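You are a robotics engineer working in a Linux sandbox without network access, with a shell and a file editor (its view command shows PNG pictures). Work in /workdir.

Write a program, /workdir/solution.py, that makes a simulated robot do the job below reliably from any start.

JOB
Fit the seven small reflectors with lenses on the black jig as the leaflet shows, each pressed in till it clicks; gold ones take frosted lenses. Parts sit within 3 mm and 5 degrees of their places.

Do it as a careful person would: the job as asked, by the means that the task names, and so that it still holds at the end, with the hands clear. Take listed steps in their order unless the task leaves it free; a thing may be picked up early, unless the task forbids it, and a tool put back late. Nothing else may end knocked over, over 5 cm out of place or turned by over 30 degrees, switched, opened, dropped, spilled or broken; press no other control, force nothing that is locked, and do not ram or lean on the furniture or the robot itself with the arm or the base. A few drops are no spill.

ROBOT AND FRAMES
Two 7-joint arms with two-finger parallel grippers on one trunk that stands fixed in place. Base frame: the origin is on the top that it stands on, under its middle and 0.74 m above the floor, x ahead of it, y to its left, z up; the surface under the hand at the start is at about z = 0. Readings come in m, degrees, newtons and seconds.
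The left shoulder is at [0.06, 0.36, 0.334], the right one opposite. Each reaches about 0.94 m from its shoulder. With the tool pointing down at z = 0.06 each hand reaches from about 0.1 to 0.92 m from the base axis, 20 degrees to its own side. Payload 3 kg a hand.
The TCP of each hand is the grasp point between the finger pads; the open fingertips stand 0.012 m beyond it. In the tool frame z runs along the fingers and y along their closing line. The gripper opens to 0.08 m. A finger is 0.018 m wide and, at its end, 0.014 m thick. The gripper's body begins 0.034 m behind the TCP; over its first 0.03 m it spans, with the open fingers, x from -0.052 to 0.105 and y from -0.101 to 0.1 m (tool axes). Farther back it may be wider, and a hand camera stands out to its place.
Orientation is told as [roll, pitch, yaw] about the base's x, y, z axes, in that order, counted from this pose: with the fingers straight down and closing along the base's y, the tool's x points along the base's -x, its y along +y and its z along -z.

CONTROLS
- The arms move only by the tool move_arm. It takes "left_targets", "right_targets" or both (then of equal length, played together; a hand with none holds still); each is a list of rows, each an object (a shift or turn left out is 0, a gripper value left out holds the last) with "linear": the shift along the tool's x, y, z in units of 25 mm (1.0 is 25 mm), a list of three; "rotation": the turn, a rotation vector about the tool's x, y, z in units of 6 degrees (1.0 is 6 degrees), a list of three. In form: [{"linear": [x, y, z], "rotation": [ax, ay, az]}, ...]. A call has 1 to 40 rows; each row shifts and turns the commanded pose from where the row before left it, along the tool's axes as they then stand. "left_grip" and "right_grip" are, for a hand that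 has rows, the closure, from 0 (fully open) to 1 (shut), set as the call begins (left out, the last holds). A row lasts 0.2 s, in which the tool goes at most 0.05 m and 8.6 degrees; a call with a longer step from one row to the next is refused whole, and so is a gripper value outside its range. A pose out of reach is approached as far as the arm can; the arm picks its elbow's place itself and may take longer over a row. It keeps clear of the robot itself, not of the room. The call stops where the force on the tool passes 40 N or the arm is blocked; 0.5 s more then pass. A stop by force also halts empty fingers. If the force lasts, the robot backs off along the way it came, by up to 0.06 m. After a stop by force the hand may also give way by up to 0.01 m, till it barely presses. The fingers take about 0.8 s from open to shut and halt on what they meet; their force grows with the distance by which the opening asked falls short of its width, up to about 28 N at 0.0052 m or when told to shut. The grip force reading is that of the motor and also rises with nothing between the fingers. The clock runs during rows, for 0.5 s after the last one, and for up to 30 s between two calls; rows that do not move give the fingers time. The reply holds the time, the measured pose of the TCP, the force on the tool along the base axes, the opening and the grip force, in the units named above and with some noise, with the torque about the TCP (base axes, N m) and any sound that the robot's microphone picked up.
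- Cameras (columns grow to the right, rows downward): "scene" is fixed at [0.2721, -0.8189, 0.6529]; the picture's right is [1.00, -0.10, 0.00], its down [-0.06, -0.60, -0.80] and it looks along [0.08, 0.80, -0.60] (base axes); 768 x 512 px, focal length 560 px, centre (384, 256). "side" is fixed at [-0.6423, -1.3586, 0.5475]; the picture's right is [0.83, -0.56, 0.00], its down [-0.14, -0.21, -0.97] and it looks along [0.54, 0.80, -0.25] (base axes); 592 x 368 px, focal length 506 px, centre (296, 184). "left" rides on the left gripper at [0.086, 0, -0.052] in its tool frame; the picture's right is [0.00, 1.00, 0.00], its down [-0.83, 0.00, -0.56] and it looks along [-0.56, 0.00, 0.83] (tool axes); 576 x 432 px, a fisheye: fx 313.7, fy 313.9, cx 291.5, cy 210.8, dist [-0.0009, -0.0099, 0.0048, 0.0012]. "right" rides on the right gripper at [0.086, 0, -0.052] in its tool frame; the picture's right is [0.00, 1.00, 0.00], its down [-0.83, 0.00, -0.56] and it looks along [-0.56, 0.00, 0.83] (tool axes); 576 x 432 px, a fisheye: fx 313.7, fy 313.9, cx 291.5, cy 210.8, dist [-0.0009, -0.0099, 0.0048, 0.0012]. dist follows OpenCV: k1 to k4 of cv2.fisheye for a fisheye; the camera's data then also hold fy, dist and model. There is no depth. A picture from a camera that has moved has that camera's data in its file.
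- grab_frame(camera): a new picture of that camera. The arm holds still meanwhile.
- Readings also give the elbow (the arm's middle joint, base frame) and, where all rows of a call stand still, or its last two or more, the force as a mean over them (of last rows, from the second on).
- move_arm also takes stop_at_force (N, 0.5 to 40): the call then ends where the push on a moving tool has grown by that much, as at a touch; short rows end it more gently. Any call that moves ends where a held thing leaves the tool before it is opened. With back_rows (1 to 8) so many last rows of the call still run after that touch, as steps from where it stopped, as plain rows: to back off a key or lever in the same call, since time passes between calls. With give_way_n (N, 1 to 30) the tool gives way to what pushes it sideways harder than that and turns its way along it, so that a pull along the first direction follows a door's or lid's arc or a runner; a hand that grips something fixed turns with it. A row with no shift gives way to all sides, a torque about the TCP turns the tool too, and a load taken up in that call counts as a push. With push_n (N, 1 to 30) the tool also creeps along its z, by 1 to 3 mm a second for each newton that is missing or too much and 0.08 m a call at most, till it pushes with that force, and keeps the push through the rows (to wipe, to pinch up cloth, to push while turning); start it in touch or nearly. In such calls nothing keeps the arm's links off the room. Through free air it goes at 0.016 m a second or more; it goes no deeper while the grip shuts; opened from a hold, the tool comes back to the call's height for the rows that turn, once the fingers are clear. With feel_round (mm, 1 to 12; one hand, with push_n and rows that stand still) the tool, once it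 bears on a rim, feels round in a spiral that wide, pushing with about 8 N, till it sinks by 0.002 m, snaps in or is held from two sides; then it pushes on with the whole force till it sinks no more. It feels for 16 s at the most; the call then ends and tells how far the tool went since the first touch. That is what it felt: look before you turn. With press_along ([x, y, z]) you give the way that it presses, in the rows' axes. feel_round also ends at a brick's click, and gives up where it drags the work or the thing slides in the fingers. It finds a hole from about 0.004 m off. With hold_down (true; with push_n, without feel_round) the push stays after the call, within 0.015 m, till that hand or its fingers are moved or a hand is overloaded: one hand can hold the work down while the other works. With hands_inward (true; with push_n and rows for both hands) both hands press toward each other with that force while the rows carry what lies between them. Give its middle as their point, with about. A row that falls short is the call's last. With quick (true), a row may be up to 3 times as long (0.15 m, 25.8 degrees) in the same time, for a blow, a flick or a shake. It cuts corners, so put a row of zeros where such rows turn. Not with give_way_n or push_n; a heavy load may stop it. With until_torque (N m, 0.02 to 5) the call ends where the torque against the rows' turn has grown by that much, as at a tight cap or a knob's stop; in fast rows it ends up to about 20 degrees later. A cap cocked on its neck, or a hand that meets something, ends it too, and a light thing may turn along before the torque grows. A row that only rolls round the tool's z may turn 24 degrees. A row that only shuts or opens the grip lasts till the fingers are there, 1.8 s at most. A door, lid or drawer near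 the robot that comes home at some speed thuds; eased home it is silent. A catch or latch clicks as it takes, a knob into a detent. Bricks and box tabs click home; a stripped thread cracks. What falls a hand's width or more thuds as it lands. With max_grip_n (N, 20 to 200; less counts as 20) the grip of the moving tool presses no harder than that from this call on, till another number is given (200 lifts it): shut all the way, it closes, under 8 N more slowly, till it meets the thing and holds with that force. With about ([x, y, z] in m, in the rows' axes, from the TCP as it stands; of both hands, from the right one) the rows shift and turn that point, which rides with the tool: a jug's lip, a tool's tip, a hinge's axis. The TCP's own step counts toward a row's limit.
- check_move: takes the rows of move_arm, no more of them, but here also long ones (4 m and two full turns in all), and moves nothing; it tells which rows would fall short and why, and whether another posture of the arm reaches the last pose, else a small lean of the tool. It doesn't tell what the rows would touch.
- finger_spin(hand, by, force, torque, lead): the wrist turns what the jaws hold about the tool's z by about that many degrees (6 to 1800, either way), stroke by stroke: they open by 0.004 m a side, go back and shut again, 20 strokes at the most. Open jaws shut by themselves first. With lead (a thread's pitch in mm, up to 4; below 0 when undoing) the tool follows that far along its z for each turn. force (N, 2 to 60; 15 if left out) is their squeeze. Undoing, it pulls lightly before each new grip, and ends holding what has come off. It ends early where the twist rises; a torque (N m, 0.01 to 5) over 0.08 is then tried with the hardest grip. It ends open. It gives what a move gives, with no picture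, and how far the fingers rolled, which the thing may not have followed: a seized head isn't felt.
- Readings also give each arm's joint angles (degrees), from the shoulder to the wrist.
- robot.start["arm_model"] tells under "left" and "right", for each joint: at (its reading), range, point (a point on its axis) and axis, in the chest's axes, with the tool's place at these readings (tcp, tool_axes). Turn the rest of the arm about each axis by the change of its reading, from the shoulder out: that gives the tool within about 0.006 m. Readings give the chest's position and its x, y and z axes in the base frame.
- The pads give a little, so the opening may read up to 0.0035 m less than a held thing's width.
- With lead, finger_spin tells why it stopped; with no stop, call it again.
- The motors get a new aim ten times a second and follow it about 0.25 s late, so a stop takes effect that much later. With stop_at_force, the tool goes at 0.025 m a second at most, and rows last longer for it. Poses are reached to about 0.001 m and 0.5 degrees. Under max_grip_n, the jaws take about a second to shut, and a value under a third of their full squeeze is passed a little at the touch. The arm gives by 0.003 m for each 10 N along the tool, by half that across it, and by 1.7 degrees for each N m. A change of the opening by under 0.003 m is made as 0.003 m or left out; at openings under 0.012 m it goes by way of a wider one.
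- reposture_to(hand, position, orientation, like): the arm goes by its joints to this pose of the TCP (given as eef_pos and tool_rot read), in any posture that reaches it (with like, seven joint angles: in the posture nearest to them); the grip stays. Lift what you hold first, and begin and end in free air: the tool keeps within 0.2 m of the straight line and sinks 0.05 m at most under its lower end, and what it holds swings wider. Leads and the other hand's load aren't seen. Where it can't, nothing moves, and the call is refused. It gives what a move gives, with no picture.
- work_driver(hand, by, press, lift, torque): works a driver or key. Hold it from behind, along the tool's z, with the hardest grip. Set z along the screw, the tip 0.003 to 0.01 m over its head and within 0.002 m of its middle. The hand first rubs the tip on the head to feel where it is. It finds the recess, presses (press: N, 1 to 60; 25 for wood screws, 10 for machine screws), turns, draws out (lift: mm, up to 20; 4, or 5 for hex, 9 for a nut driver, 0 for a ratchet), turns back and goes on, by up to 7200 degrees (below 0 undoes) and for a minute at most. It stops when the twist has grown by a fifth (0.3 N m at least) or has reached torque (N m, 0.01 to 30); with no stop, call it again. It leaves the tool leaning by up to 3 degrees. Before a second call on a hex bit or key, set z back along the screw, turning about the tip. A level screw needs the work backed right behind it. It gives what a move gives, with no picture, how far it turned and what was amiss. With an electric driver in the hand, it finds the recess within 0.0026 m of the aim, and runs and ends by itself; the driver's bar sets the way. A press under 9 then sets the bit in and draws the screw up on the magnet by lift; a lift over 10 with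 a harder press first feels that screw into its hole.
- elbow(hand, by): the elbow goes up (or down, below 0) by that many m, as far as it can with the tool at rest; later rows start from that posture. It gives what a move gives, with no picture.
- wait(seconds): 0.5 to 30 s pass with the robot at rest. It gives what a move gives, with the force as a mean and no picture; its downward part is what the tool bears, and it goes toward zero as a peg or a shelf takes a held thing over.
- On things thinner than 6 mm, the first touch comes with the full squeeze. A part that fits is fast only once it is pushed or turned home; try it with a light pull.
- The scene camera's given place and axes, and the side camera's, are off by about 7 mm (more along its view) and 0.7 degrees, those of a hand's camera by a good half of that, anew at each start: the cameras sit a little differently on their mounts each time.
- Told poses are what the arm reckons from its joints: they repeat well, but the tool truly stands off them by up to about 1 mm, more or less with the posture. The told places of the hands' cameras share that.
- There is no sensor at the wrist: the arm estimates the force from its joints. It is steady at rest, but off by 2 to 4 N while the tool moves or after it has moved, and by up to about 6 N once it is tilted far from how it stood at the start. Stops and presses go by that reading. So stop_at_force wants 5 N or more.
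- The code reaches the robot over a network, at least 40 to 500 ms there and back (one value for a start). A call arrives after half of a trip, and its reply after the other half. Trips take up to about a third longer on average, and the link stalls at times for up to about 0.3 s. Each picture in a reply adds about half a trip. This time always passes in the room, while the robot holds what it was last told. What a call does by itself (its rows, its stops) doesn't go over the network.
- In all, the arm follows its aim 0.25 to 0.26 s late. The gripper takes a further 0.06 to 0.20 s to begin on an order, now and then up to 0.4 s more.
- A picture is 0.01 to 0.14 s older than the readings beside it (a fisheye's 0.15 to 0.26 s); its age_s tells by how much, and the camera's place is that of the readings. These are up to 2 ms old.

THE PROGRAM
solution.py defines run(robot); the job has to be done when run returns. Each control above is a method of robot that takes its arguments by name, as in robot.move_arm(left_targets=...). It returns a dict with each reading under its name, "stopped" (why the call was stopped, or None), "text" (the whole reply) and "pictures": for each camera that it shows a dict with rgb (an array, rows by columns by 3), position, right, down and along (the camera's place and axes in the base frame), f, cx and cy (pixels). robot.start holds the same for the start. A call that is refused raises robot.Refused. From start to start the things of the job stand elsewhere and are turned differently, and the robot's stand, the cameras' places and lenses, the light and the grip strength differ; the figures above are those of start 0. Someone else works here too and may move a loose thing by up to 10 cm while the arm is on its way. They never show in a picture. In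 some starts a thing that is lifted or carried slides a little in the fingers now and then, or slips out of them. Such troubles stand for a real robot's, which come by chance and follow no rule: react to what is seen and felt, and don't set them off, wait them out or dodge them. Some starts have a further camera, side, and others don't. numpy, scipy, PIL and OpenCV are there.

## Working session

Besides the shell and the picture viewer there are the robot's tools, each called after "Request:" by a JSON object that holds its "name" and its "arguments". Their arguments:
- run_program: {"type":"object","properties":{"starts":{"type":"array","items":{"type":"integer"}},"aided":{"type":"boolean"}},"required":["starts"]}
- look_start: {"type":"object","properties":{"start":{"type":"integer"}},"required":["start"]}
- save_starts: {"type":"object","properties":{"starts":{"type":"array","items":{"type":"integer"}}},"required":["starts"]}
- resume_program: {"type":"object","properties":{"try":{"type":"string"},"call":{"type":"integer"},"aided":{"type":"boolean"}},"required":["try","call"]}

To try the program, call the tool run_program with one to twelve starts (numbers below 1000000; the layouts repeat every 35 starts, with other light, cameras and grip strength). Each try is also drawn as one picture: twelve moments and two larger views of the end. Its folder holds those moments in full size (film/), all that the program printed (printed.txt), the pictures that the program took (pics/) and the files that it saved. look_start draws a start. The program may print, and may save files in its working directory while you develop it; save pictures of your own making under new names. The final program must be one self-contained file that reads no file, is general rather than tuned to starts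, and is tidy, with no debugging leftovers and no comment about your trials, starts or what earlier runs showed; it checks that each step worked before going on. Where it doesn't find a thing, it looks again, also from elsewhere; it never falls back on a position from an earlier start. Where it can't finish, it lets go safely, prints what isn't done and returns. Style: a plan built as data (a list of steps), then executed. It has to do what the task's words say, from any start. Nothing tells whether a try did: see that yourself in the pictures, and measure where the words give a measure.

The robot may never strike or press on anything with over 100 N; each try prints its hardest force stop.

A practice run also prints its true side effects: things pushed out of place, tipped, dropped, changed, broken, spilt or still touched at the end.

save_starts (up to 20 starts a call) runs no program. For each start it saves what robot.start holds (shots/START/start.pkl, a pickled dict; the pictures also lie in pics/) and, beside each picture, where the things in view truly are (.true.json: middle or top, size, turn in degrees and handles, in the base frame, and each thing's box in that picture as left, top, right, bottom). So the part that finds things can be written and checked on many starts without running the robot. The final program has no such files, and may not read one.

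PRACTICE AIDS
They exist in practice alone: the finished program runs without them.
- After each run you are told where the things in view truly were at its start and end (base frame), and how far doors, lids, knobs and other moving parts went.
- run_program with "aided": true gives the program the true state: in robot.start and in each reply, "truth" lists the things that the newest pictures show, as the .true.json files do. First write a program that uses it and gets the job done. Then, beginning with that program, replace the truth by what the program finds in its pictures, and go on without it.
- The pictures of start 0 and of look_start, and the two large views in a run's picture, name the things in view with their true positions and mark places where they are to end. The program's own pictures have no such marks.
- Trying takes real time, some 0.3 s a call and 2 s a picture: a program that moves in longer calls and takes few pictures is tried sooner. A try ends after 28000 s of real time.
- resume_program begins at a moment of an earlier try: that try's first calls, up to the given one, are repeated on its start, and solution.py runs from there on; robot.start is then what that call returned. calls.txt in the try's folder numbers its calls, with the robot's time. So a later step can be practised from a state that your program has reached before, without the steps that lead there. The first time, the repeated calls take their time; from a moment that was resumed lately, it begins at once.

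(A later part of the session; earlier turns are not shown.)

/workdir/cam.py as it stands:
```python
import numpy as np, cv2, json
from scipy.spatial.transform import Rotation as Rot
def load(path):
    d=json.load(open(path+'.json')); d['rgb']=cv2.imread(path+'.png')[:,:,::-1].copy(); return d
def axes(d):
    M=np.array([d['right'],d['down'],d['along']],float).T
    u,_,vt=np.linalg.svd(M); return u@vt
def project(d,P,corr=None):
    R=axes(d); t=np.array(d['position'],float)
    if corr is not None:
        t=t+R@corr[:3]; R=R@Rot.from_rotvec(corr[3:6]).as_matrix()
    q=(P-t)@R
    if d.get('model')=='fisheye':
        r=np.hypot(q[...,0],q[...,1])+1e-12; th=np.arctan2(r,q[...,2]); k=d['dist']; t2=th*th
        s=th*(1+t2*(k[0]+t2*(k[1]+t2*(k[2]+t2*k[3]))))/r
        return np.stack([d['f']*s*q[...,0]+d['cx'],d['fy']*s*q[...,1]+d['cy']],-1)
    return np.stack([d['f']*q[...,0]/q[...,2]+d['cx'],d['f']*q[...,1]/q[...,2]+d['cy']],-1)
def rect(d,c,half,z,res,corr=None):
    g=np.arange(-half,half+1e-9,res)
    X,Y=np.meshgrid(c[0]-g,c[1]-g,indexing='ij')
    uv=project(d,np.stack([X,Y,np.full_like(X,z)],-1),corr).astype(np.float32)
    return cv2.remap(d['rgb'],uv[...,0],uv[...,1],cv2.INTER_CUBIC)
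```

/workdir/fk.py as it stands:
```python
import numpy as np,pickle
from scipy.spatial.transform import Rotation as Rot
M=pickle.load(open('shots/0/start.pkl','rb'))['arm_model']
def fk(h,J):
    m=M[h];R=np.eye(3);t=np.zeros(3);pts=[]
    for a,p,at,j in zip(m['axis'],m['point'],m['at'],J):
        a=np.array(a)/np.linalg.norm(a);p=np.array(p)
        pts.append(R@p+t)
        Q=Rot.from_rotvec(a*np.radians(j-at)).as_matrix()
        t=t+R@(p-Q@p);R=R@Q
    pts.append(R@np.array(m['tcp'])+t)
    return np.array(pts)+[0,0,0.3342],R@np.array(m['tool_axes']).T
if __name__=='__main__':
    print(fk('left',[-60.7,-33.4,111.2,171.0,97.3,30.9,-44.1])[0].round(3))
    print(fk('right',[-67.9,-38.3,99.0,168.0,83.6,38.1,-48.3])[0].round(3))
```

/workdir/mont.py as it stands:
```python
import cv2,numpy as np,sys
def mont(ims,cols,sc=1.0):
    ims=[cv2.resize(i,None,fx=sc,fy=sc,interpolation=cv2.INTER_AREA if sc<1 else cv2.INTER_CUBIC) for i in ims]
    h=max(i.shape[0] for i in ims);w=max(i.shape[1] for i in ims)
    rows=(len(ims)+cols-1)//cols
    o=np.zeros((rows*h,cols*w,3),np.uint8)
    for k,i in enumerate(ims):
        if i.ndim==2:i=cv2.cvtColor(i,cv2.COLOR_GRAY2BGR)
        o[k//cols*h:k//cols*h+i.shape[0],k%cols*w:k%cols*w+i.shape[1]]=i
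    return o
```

View /workdir/runs/005_start0/film.png

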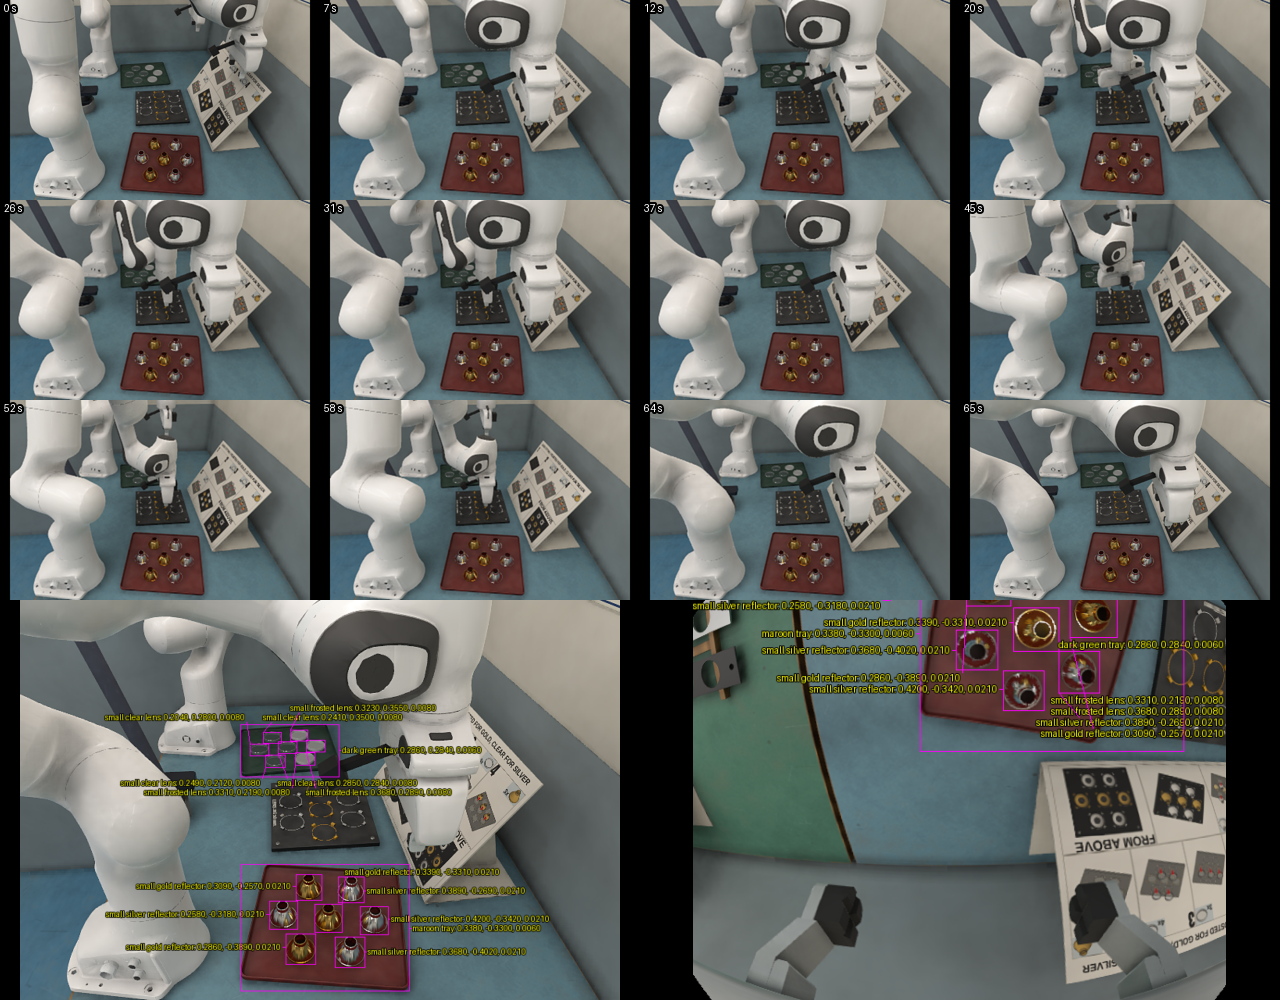

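```bash
cd /workdir; grep -h "leant" runs/005_start*/printed.txt | cut -c300-800; python3 -c "
from fk import *
print(fk('left',[47.7,-34.1,-31.6,156.6,-20.8,55.4,32.6])[0].round(3))
print(fk('left',[54.1,-24.7,-25.6,154.2,-13.8,49.0,39.3])[0].round(3))
print(M)
"
python3 -c "
from cam import *
from mont import mont
ims=[]
for s in (0,4,23):
  for n in sorted(__import__('glob').glob(f'runs/005_start{s}/pics/0*_*.json')):
    if '/000' in n: continue
    d=load(n[:-5])
    if d['position'][2]>0.3: ims.append(rect(d,(0.35,d['position'][1]),0.5,0.0,0.0018)[:,:,::-1]);print(n,d['position'])
cv2.imwrite('v/a.png',mont(ims[::2]+ims[1::2],3))
"
```

```text
.6] [] {'the left forearm leant on something, up to 67 N': '', 'hardest press of base, trunk or arm so far': '65 N', 'stops so far': 1, 'stopped in row 10 (left hand)': 'the arm was blocked (forearm on something outside); the commanded pose is now the measured one'}
3] [] {'the left forearm leant on something, up to 78 N': '', 'hardest press of base, trunk or arm so far': '35 N', 'stops so far': 1, 'stopped in row 8 (left hand)': 'the arm was blocked (forearm on something outside); the commanded pose is now the measured one'}
[[ 0.06   0.36   0.334]
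 [ 0.06   0.36   0.334]
 [-0.059  0.491  0.596]
 [ 0.012  0.477  0.635]
 [ 0.329  0.306  0.48 ]
 [ 0.329  0.306  0.48 ]
 [ 0.403  0.258  0.372]
 [ 0.402  0.258  0.272]]
[[ 0.06   0.36   0.334]
 [ 0.06   0.36   0.334]
 [-0.017  0.467  0.621]
 [ 0.051  0.433  0.652]
 [ 0.327  0.229  0.462]
 [ 0.327  0.229  0.462]
 [ 0.395  0.173  0.355]
 [ 0.396  0.173  0.255]]
{'left': {'at': [7.86, -4.99, 4.96, 130.17, 0.5, 54.83, 12.39], 'range': [[-164.0, 164.0], [-99.0, 99.0], [-164.0, 164.0], [6.0, 174.0], [-164.0, 164.0], [-33.0, 179.0], [-209.0, 119.0]], 'point': [[0.06, 0.36, 0.0], [0.06, 0.36, 0.0], [0.0328, 0.3638, 0.3148], [0.1129, 0.3455, 0.322], [0.4655, 0.2666, 0.1681], [0.4655, 0.2666, 0.1681], [0.5514, 0.2476, 0.061]], 'axis': [[0.0, 0.0, -1.0], [0.1368, 0.9906, 0.0], [0.0861, -0.0119, -0.9962], [0.2215, 0.9751, 0.0075], [-0.7979, 0.1768, 0.5763], [0.2167, 0.9762, 0.0004], [0.0004, -0.0005, 1.0]], 'slides': [False, False, False, False, False, False, False], 'tcp': [0.5514, 0.2476, -0.039], 'tool_axes': [[-1.0, 0.0022, 0.0004], [0.0022, 1.0, 0.0005], [-0.0004, 0.0005, -1.0]]}, 'right': {'at': [13.44, 8.28, 5.93, 115.47, -1.07, 56.35, 19.91], 'range': [[-164.0, 164.0], [-99.0, 99.0], [-164.0, 164.0], [6.0, 174.0], [-164.0, 164.0], [-33.0, 179.0], [-209.0, 119.0]], 'point': [[0.06, -0.36, 0.0], [0.06, -0.36, 0.0], [0.1042, -0.3494, 0.3127], [0.1812, -0.3223, 0.3009], [0.5252, -0.1995, 0.1565], [0.5252, -0.1995, 0.1565], [0.6079, -0.1696, 0.0494]], 'axis': [[0.0, 0.0, 1.0], [-0.2325, 0.9726, 0.0], [0.14, 0.0335, 0.9896], [-0.3306, 0.9436, 0.0149], [0.7824, 0.2829, -0.5548], [-0.3405, 0.9403, -0.0007], [-0.0005, -0.0009, -1.0]], 'slides': [False, False, False, False, False, False, False], 'tcp': [0.6079, -0.1697, -0.0506], 'tool_axes': [[-1.0, 0.0001, 0.0005], [0.0001, 1.0, -0.0009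], [-0.0005, -0.0009, -1.0]]}}
runs/005_start0/pics/007_left.json [0.3627, 0.3022, 0.3847]
runs/005_start0/pics/033_right.json [0.3638, -0.3004, 0.3838]
runs/005_start4/pics/007_left.json [0.3639, 0.3015, 0.3857]
runs/005_start4/pics/032_right.json [0.3637, -0.3003, 0.3831]
runs/005_start23/pics/007_left.json [0.3633, 0.3007, 0.3841]
runs/005_start23/pics/034_right.json [0.3633, -0.3, 0.3837]
```

View /workdir/v/a.png

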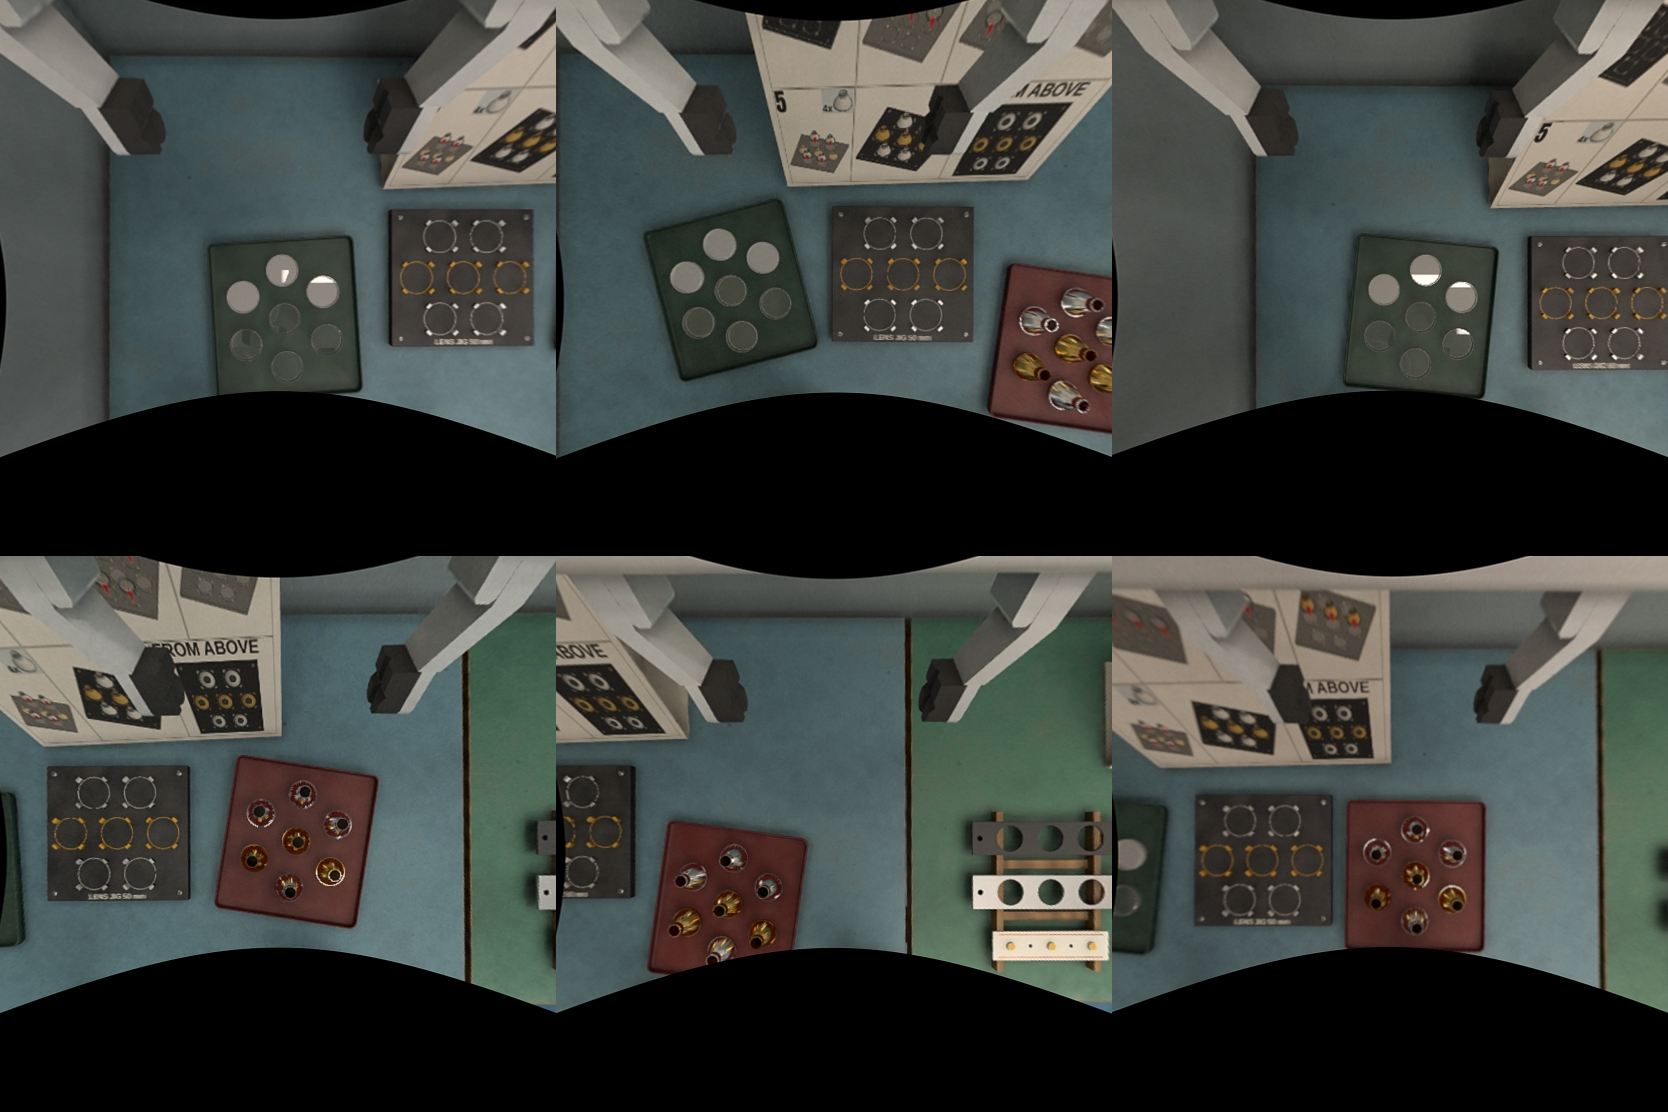

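```bash
cd /workdir; cat > t2.py <<'E'
from cam import *
import glob,sys,time
from scipy.optimize import least_squares
from scipy.ndimage import map_coordinates,gaussian_filter1d
def rays(d,uv):
    x=(uv[...,0]-d['cx'])/d['f'];y=(uv[...,1]-d['cy'])/d['fy'];td=np.hypot(x,y)+1e-12;th=td.copy();k=d['dist']
    for _ in range(6):
        t2=th*th;th=td/(1+t2*(k[0]+t2*(k[1]+t2*(k[2]+t2*k[3]))))
    return np.stack([np.sin(th)*x/td,np.sin(th)*y/td,np.cos(th)],-1)
def cam(d,corr):
    R=axes(d);t=np.array(d['position'],float)
    return t+R@corr[:3],R@Rot.from_rotvec(corr[3:6]).as_matrix()
def seats(j,pitch=0.0815):
    a=j[3]+np.pi/2+np.arange(6)*np.pi/3
    return np.vstack([[0,0],np.c_[np.cos(a),np.sin(a)]*pitch])+j[:2]
def coarse(d,c,half,z=0.012,res=0.001):
    g=np.arange(-half,half,res);X,Y=np.meshgrid(c[0]+g,c[1]+g,indexing='ij')
    uv=project(d,np.stack([X,Y,np.full_like(X,z)],-1)).astype(np.float32)
    im=cv2.remap(d['rgb'],uv[...,0],uv[...,1],cv2.INTER_LINEAR,borderMode=cv2.BORDER_REPLICATE).astype(np.float32)
    G=np.log(im[...,0]+15)
    r=np.clip(cv2.GaussianBlur(G,(0,0),0.8)-cv2.GaussianBlur(G,(0,0),3),-0.15,0.15)
    yy,xx=np.mgrid[-32:33,-32:33];k=np.exp(-(np.hypot(xx,yy)-27.7)**2/2).astype(np.float32);k/=k.sum()
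    s=cv2.filter2D(r,-1,k);s=cv2.GaussianBlur(cv2.dilate(s,np.ones((3,3))),(0,0),1);P=np.pad(s,90);t=0
    for dx,dy in np.round(seats(np.zeros(4))/res).astype(int): t=t+P[90+dx:90+dx+s.shape[0],90+dy:90+dy+s.shape[1]]
    i=np.unravel_index(t.argmax(),t.shape);return np.array([X[i],Y[i],z,0])
def extract(d,corr,j,w):
    a=np.radians([x for x in np.arange(0,360,4) if abs(x%90-45)>19])+j[3]
    rr=np.arange(-w-0.002,w+0.002,0.0001);G=d['rgb'][...,0].astype(np.float32);out=[]
    for k,c in enumerate(seats(j)):
        P=np.stack([c[0]+np.outer(np.cos(a),0.0277+rr),c[1]+np.outer(np.sin(a),0.0277+rr),np.full((len(a),len(rr)),j[2])],-1)
        uv=project(d,P,corr);ok=((uv>2)&(uv<[573,429])).all((1,2))
        pr=map_coordinates(G,[uv[...,1],uv[...,0]],order=1)
        s=gaussian_filter1d(pr,5,axis=1)
        rid=s[:,20:-20]-np.maximum(s[:,:-40],s[:,40:])
        i=s[:,20:-20].argmax(1);n=np.arange(len(a));ok&=(rid[n,i]>15)&(i>0)&(i<rid.shape[1]-1)
        out+=[(k,*uv[m,i[m]+20]) for m in n[ok]]
    return np.array(out)
def resid(d,corr,j,pts,pitch=0.0815,rad=0.0277):
    t,R=cam(d,corr);v=rays(d,pts[:,1:])@R.T;s=(j[2]-t[2])/v[:,2];p=t[:2]+v[:,:2]*s[:,None]
    return (np.linalg.norm(p-seats(j,pitch)[pts[:,0].astype(int)],axis=1)-rad)*1000
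for run in sys.argv[1:]:
  for h in ('left','right'):
    D=[load(n[:-5]) for n in sorted(glob.glob(f'{run}/pics/0*_{h}.json')) if '/000' not in n];PT=[];OWN=[]
    j0=coarse(D[1],(0.35,0.05),0.3)
    for d in D:
        j=coarse(d,j0,0.14);corr=np.zeros(6)
        for w in (0.004,0.002,0.0015):
            pts=extract(d,corr,j,w)
            r=least_squares(lambda c:np.r_[resid(d,c,j,pts),c*10],corr,loss='soft_l1',f_scale=0.2,x_scale=0.001);corr=r.x
        e=resid(d,corr,j,pts);pts=pts[abs(e)<0.5];PT.append(pts);OWN.append((len(pts),e[abs(e)<0.5].std().round(3)))
    print(run,h,OWN)
    def f(x,free):
        o=[resid(d,x[:6]+free*x[12+6*i:18+6*i],x[6:10],p,x[10],x[11])/0.15 for i,(d,p) in enumerate(zip(D,PT))]
        return np.concatenate(o+[x[12:]/np.tile([.0003]*3+[.001]*3,len(D))])
    for free in (0,1):
        x=least_squares(f,np.r_[np.zeros(6),j0,0.0815,0.0277,np.zeros(6*len(D))],args=(free,),loss='linear',x_scale=0.001).x
        print('  corr',(x[:3]*1000).round(2),np.degrees(x[3:6]).round(2),'jig',(x[6:9]*1000).round(2),np.degrees(x[9]).round(2),'pitch,r',(x[10:12]*1000).round(2),'rms',(f(x,free).std()*.15).round(3))
    print('   ',[(np.linalg.norm(x[12+6*i:15+6*i])*1000).round(2).item() for i in range(len(D))],[np.degrees(np.linalg.norm(x[15+6*i:18+6*i])).round(2).item() for i in range(len(D))])
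E
python3 t2.py runs/005_start0 runs/005_start4 runs/005_start23
```

```text
runs/005_start0 left [(198, np.float64(0.236)), (278, np.float64(0.226)), (242, np.float64(0.196)), (247, np.float64(0.183)), (17, np.float64(0.246))]
  corr [  3.64 -12.21  27.58] [-4.85 -4.17  2.58] jig [356.39 -20.18  25.66] -3.83 pitch,r [67.85 24.75] rms 7.905
  corr [-12.87  28.13 -41.02] [ 0.32 -0.74 -0.09] jig [367.36 -12.78  89.82] -0.37 pitch,r [72.83 24.61] rms 1.324
    [17.98, 14.67, 21.89, 23.59, 36.4] [0.59, 1.02, 1.08, 1.2, 3.6]
runs/005_start0 right [(233, np.float64(0.234)), (287, np.float64(0.233)), (250, np.float64(0.189)), (251, np.float64(0.2)), (241, np.float64(0.15))]
  corr [-0.54 -2.55  4.09] [-0.24  0.08  0.65] jig [354.99 -20.52  10.92] -0.23 pitch,r [80.27 27.08] rms 0.262
  corr [-0.89 -0.73  0.46] [-0.23  0.26  0.2 ] jig [354.35 -20.51  15.29] 0.27 pitch,r [80.28 27.08] rms 0.195
    [1.67, 0.98, 0.36, 0.36, 0.84] [0.16, 0.34, 0.24, 0.35, 0.24]
runs/005_start4 left [(240, np.float64(0.227)), (286, np.float64(0.22)), (245, np.float64(0.191)), (262, np.float64(0.194)), (255, np.float64(0.153))]
  corr [-4.43 -2.83  4.52] [ 0.06  0.15 -0.33] jig [355.75 179.4   11.69] 0.06 pitch,r [80.28 27.08] rms 0.291
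  corr [-3.31 -1.34  0.97] [ 0.08 -0.29  0.41] jig [354.62 179.33  16.36] -0.79 pitch,r [80.05 27.  ] rms 0.195
    [1.73, 1.02, 0.46, 0.2, 1.4] [0.14, 0.36, 0.43, 0.49, 0.29]
runs/005_start4 right [(62, np.float64(0.232)), (284, np.float64(0.225)), (258, np.float64(0.193)), (248, np.float64(0.201)), (237, np.float64(0.144))]
  corr [-0.16 -2.25 -1.88] [-0.47 -0.03 -0.  ] jig [355.   181.12  11.27] 0.06 pitch,r [80.45 27.14] rms 0.288
  corr [-0.45 -1.21 -4.65] [-0.4  -0.03 -0.02] jig [354.14 180.61  14.18] 0.06 pitch,r [80.49 27.15] rms 0.184
    [0.49, 0.41, 0.21, 0.44, 0.8] [0.07, 0.3, 0.4, 0.33, 0.2]
runs/005_start23 left [(197, np.float64(0.248)), (253, np.float64(0.165)), (222, np.float64(0.182)), (273, np.float64(0.192)), (205, np.float64(0.158))]
  corr [-2.04 -2.95  1.39] [-0.15 -0.15  0.02] jig [305.25 -69.74  11.58] -0.05 pitch,r [80.12 27.02] rms 0.268
  corr [-0.93  0.61 -4.38] [-0.12 -0.54  0.43] jig [305.16 -69.41  18.66] -0.56 pitch,r [80.26 27.06] rms 0.183
    [2.23, 1.42, 0.58, 0.47, 1.35] [0.08, 0.39, 0.35, 0.28, 0.29]Traceback (most recent call last):
  File "/workdir/t2.py", line 49, in <module>
    r=least_squares(lambda c:np.r_[resid(d,c,j,pts),c*10],corr,loss='soft_l1',f_scale=0.2,x_scale=0.001);corr=r.x
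    return func(*args, **kwargs)
    vector_fun = VectorFunction(
        fun_wrapped,
    ...<6 lines>...
        workers=workers
    )
    self._update_fun()
    ~~~~~~~~~~~~~~~~^^
    self.f = self.fun_wrapped(xp_copy(self.x))
             ~~~~~~~~~~~~~~~~^^^^^^^^^^^^^^^^^
    return np.atleast_1d(self.fun(x))
                         ~~~~~~~~^^^
    return self.f(x, *self.args, **self.kwargs)
           ~~~~~~^^^^^^^^^^^^^^^^^^^^^^^^^^^^^^
  File "/workdir/t2.py", line 49, in <lambda>
    r=least_squares(lambda c:np.r_[resid(d,c,j,pts),c*10],corr,loss='soft_l1',f_scale=0.2,x_scale=0.001);corr=r.x
                                   ~~~~~^^^^^^^^^^^
  File "/workdir/t2.py", line 39, in resid
    t,R=cam(d,corr);v=rays(d,pts[:,1:])@R.T;s=(j[2]-t[2])/v[:,2];p=t[:2]+v[:,:2]*s[:,None]
                             ~~~^^^^^^
IndexError: too many indices for array: array is 1-dimensional, but 2 were indexed
```

```bash
cd /workdir; python3 - <<'E'
t=open('t2.py').read()
t=t.replace('0.0815','0.080').replace('0.0277','0.027').replace('27.7','27.0')
t=t.replace("""    a=j[3]+np.pi/2+np.arange(6)*np.pi/3
    return np.vstack([[0,0],np.c_[np.cos(a),np.sin(a)]*pitch])+j[:2]""","""    row=0.07 if pitch==0.080 else pitch
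    q=np.array([[0,0],[0,.08],[0,-.08],[row,.04],[row,-.04],[-row,.04],[-row,-.04]]);c,s=np.cos(j[3]),np.sin(j[3])
    return q@np.array([[c,s],[-s,c]])+j[:2]""")
t=t.replace("j0,0.080,0.027","j0,0.07,0.027")
t=t.replace("""        j=coarse(d,j0,0.14);corr=np.zeros(6)""","""        j=coarse(d,j0,0.14,lim=15);corr=np.zeros(6)""")
t=t.replace("res=0.001):","res=0.001,lim=None):").replace("    i=np.unravel_index(t.argmax()","    if lim: t[np.hypot(X-c[0],Y-c[1])>lim*res]=-9\n    i=np.unravel_index(t.argmax()")
t=t.replace("[np.float64","[").replace(".std().round(3)))\n    print(run",".std().round(3).item()))\n    print(run")
t=t.replace("    j0=coarse(D[1]","    D=D[1:];j0=coarse(D[0]")
open('t2.py','w').write(t)
E
python3 t2.py runs/005_start0 runs/005_start4 runs/005_start23
```

```text
Traceback (most recent call last):
  File "/workdir/t2.py", line 51, in <module>
    r=least_squares(lambda c:np.r_[resid(d,c,j,pts),c*10],corr,loss='soft_l1',f_scale=0.2,x_scale=0.001);corr=r.x
  File "/workdir/t2.py", line 51, in <lambda>
    r=least_squares(lambda c:np.r_[resid(d,c,j,pts),c*10],corr,loss='soft_l1',f_scale=0.2,x_scale=0.001);corr=r.x
                                   ~~~~~^^^^^^^^^^^
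  File "/workdir/t2.py", line 41, in resid
    t,R=cam(d,corr);v=rays(d,pts[:,1:])@R.T;s=(j[2]-t[2])/v[:,2];p=t[:2]+v[:,:2]*s[:,None]
                             ~~~^^^^^^
IndexError: too many indices for array: array is 1-dimensional, but 2 were indexed
```

```bash
cd /workdir; python3 -c "
from cam import *
from mont import mont
import glob
ims=[]
for n in sorted(glob.glob(f'runs/005_start0/pics/0*_*.json')):
    if '/000' in n: continue
    d=load(n[:-5])
    if d['position'][2]<0.3: ims.append(rect(d,(0.355,-0.02),0.15,0.011,0.00075)[:,:,::-1]);print(n,d['position'])
cv2.imwrite('v/a.png',mont(ims,4))
"
```

```text
runs/005_start0/pics/010_left.json [0.3204, -0.0219, 0.2095]
runs/005_start0/pics/012_left.json [0.331, -0.0866, 0.1718]
runs/005_start0/pics/015_left.json [0.3344, 0.0419, 0.1719]
runs/005_start0/pics/017_left.json [0.2876, -0.0221, 0.1128]
runs/005_start0/pics/035_right.json [0.3211, -0.0225, 0.2088]
runs/005_start0/pics/038_right.json [0.3328, 0.0398, 0.1717]
runs/005_start0/pics/040_right.json [0.3329, -0.0864, 0.1719]
runs/005_start0/pics/043_right.json [0.2879, -0.0226, 0.1122]
```

View /workdir/v/a.png

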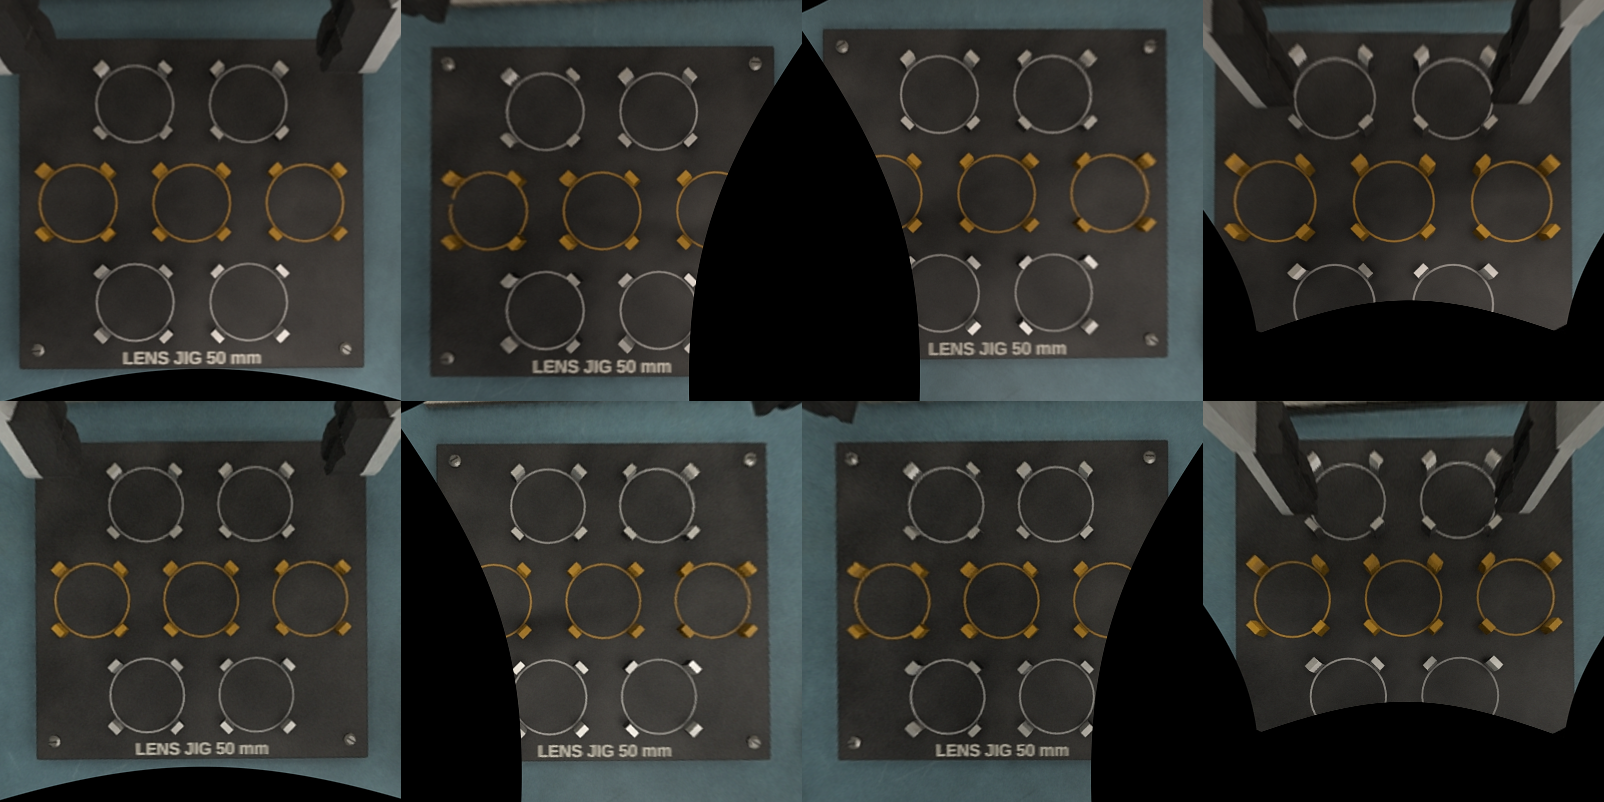

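```bash
cd /workdir; python3 - <<'E'
t=open('t2.py').read()
t=t.replace("def coarse(d,c,half,z=0.012,res=0.001,lim=None):","def coarse(d,c,half,lim=None):\n    return max((coarse1(d,c,half,z,0.001,lim) for z in np.arange(-0.005,0.03,0.003)),key=lambda r:r[0])[1]\ndef coarse1(d,c,half,z=0.012,res=0.001,lim=None):")
t=t.replace("return np.array([X[i],Y[i],z,0])","return t[i],np.array([X[i],Y[i],z,0])")
t=t.replace("lim=15","lim=25")
open('t2.py','w').write(t)
E
python3 t2.py runs/005_start0 runs/005_start4 runs/005_start23
```

```text
runs/005_start0 left [(350, 0.059), (309, 0.071), (308, 0.071), (301, 0.073)]
  corr [-6.37 -0.74 11.5 ] [-0.26  0.19 -0.65] jig [354.   -19.81  11.3 ] 0.8 pitch,r [69.97 26.98] rms 0.148
  corr [-5.800e+00  1.000e-02  1.024e+01] [-0.22 -0.2  -0.01] jig [354.06 -20.16  12.66] 0.06 pitch,r [70.   26.99] rms 0.07
    [0.34, 0.06, 0.22, 0.3] [0.1, 0.08, 0.15, 0.14]
runs/005_start0 right [(350, 0.062), (312, 0.081), (318, 0.076), (299, 0.071)]
  corr [-0.66 -2.4   4.01] [-0.19  0.19  0.34] jig [354.95 -20.44  10.98] 0.11 pitch,r [69.94 26.97] rms 0.129
  corr [ 0.08 -1.85  3.06] [-0.17 -0.16  0.83] jig [354.97 -20.56  11.93] -0.47 pitch,r [70.   26.99] rms 0.073
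    [0.24, 0.4, 0.17, 0.25] [0.06, 0.05, 0.11, 0.08]
runs/005_start4 left [(350, 0.061), (311, 0.074), (323, 0.082), (306, 0.07)]
  corr [-4.1  -2.76  4.44] [ 0.1  -0.04 -0.02] jig [355.71 179.32  11.63] -0.3 pitch,r [70.08 27.01] rms 0.11
  corr [-4.49 -2.71  3.81] [ 0.09  0.16 -0.27] jig [355.28 179.45  12.33] -0.0 pitch,r [70.   26.99] rms 0.075
    [0.1, 0.22, 0.06, 0.24] [0.1, 0.15, 0.17, 0.09]
runs/005_start4 right [(350, 0.065), (319, 0.08), (316, 0.071), (296, 0.071)]
  corr [-0.16 -2.33 -1.68] [-0.48 -0.03 -0.03] jig [354.94 181.1   11.33] 0.08 pitch,r [70.02 26.99] rms 0.168
  corr [ 0.08 -1.27 -3.14] [-0.39 -0.31  0.53] jig [354.86 180.56  12.99] -0.56 pitch,r [70.   26.99] rms 0.073
    [0.17, 0.21, 0.21, 0.29] [0.09, 0.16, 0.12, 0.07]
runs/005_start23 left [(311, 0.056), (271, 0.062), (336, 0.088), (230, 0.061)]
  corr [-2.06 -2.75  0.94] [-0.12 -0.14 -0.08] jig [305.14 -69.85  11.75] 0.05 pitch,r [70.   26.99] rms 0.088
  corr [-1.87 -2.44  0.48] [-0.1  -0.24  0.1 ] jig [305.05 -69.77  12.3 ] -0.16 pitch,r [69.99 26.99] rms 0.069
    [0.26, 0.17, 0.07, 0.08] [0.07, 0.04, 0.03, 0.03]
runs/005_start23 right [(317, 0.054), (329, 0.075), (279, 0.06), (245, 0.053)]
  corr [ 1.16 -2.61 -8.31] [-0.62  0.16 -0.04] jig [304.93 -70.65  11.59] 0.15 pitch,r [69.98 26.98] rms 0.083
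  corr [ 1.63 -2.24 -8.86] [-0.61 -0.03  0.26] jig [304.84 -70.34  12.21] -0.2 pitch,r [70.   26.98] rms 0.062
    [0.22, 0.37, 0.17, 0.19] [0.03, 0.06, 0.08, 0.04]
```

```bash
cd /workdir; python3 -c "
from cam import *
from mont import mont
ims=[]
for s in (4,5,34,17,30,6):
    d=load(f'shots/{s}/pics/000_scene');im=d['rgb'][:,:,::-1].copy()
    for x in np.arange(-0.3,0.16,0.05):
        for z in np.arange(0,0.7,0.05):
            u=project(d,np.array([x,0,z]))
            if abs(u).max()<2000: cv2.circle(im,tuple(int(a) for a in u),2,(0,0,255) if abs(x)<1e-6 else ((0,255,0) if abs(z)<1e-6 else (0,255,255)),-1)
    for a in np.arange(0,6.28,0.2):
      for sg in (1,-1):
        u=project(d,np.array([0.06+0.08*np.cos(a),0.36*sg+0.08*np.sin(a),0]));cv2.circle(im,tuple(int(a) for a in u),1,(255,0,255),-1)
    ims.append(im)
cv2.imwrite('v/a.png',mont(ims,2))
"
```

```text
(no output)
```

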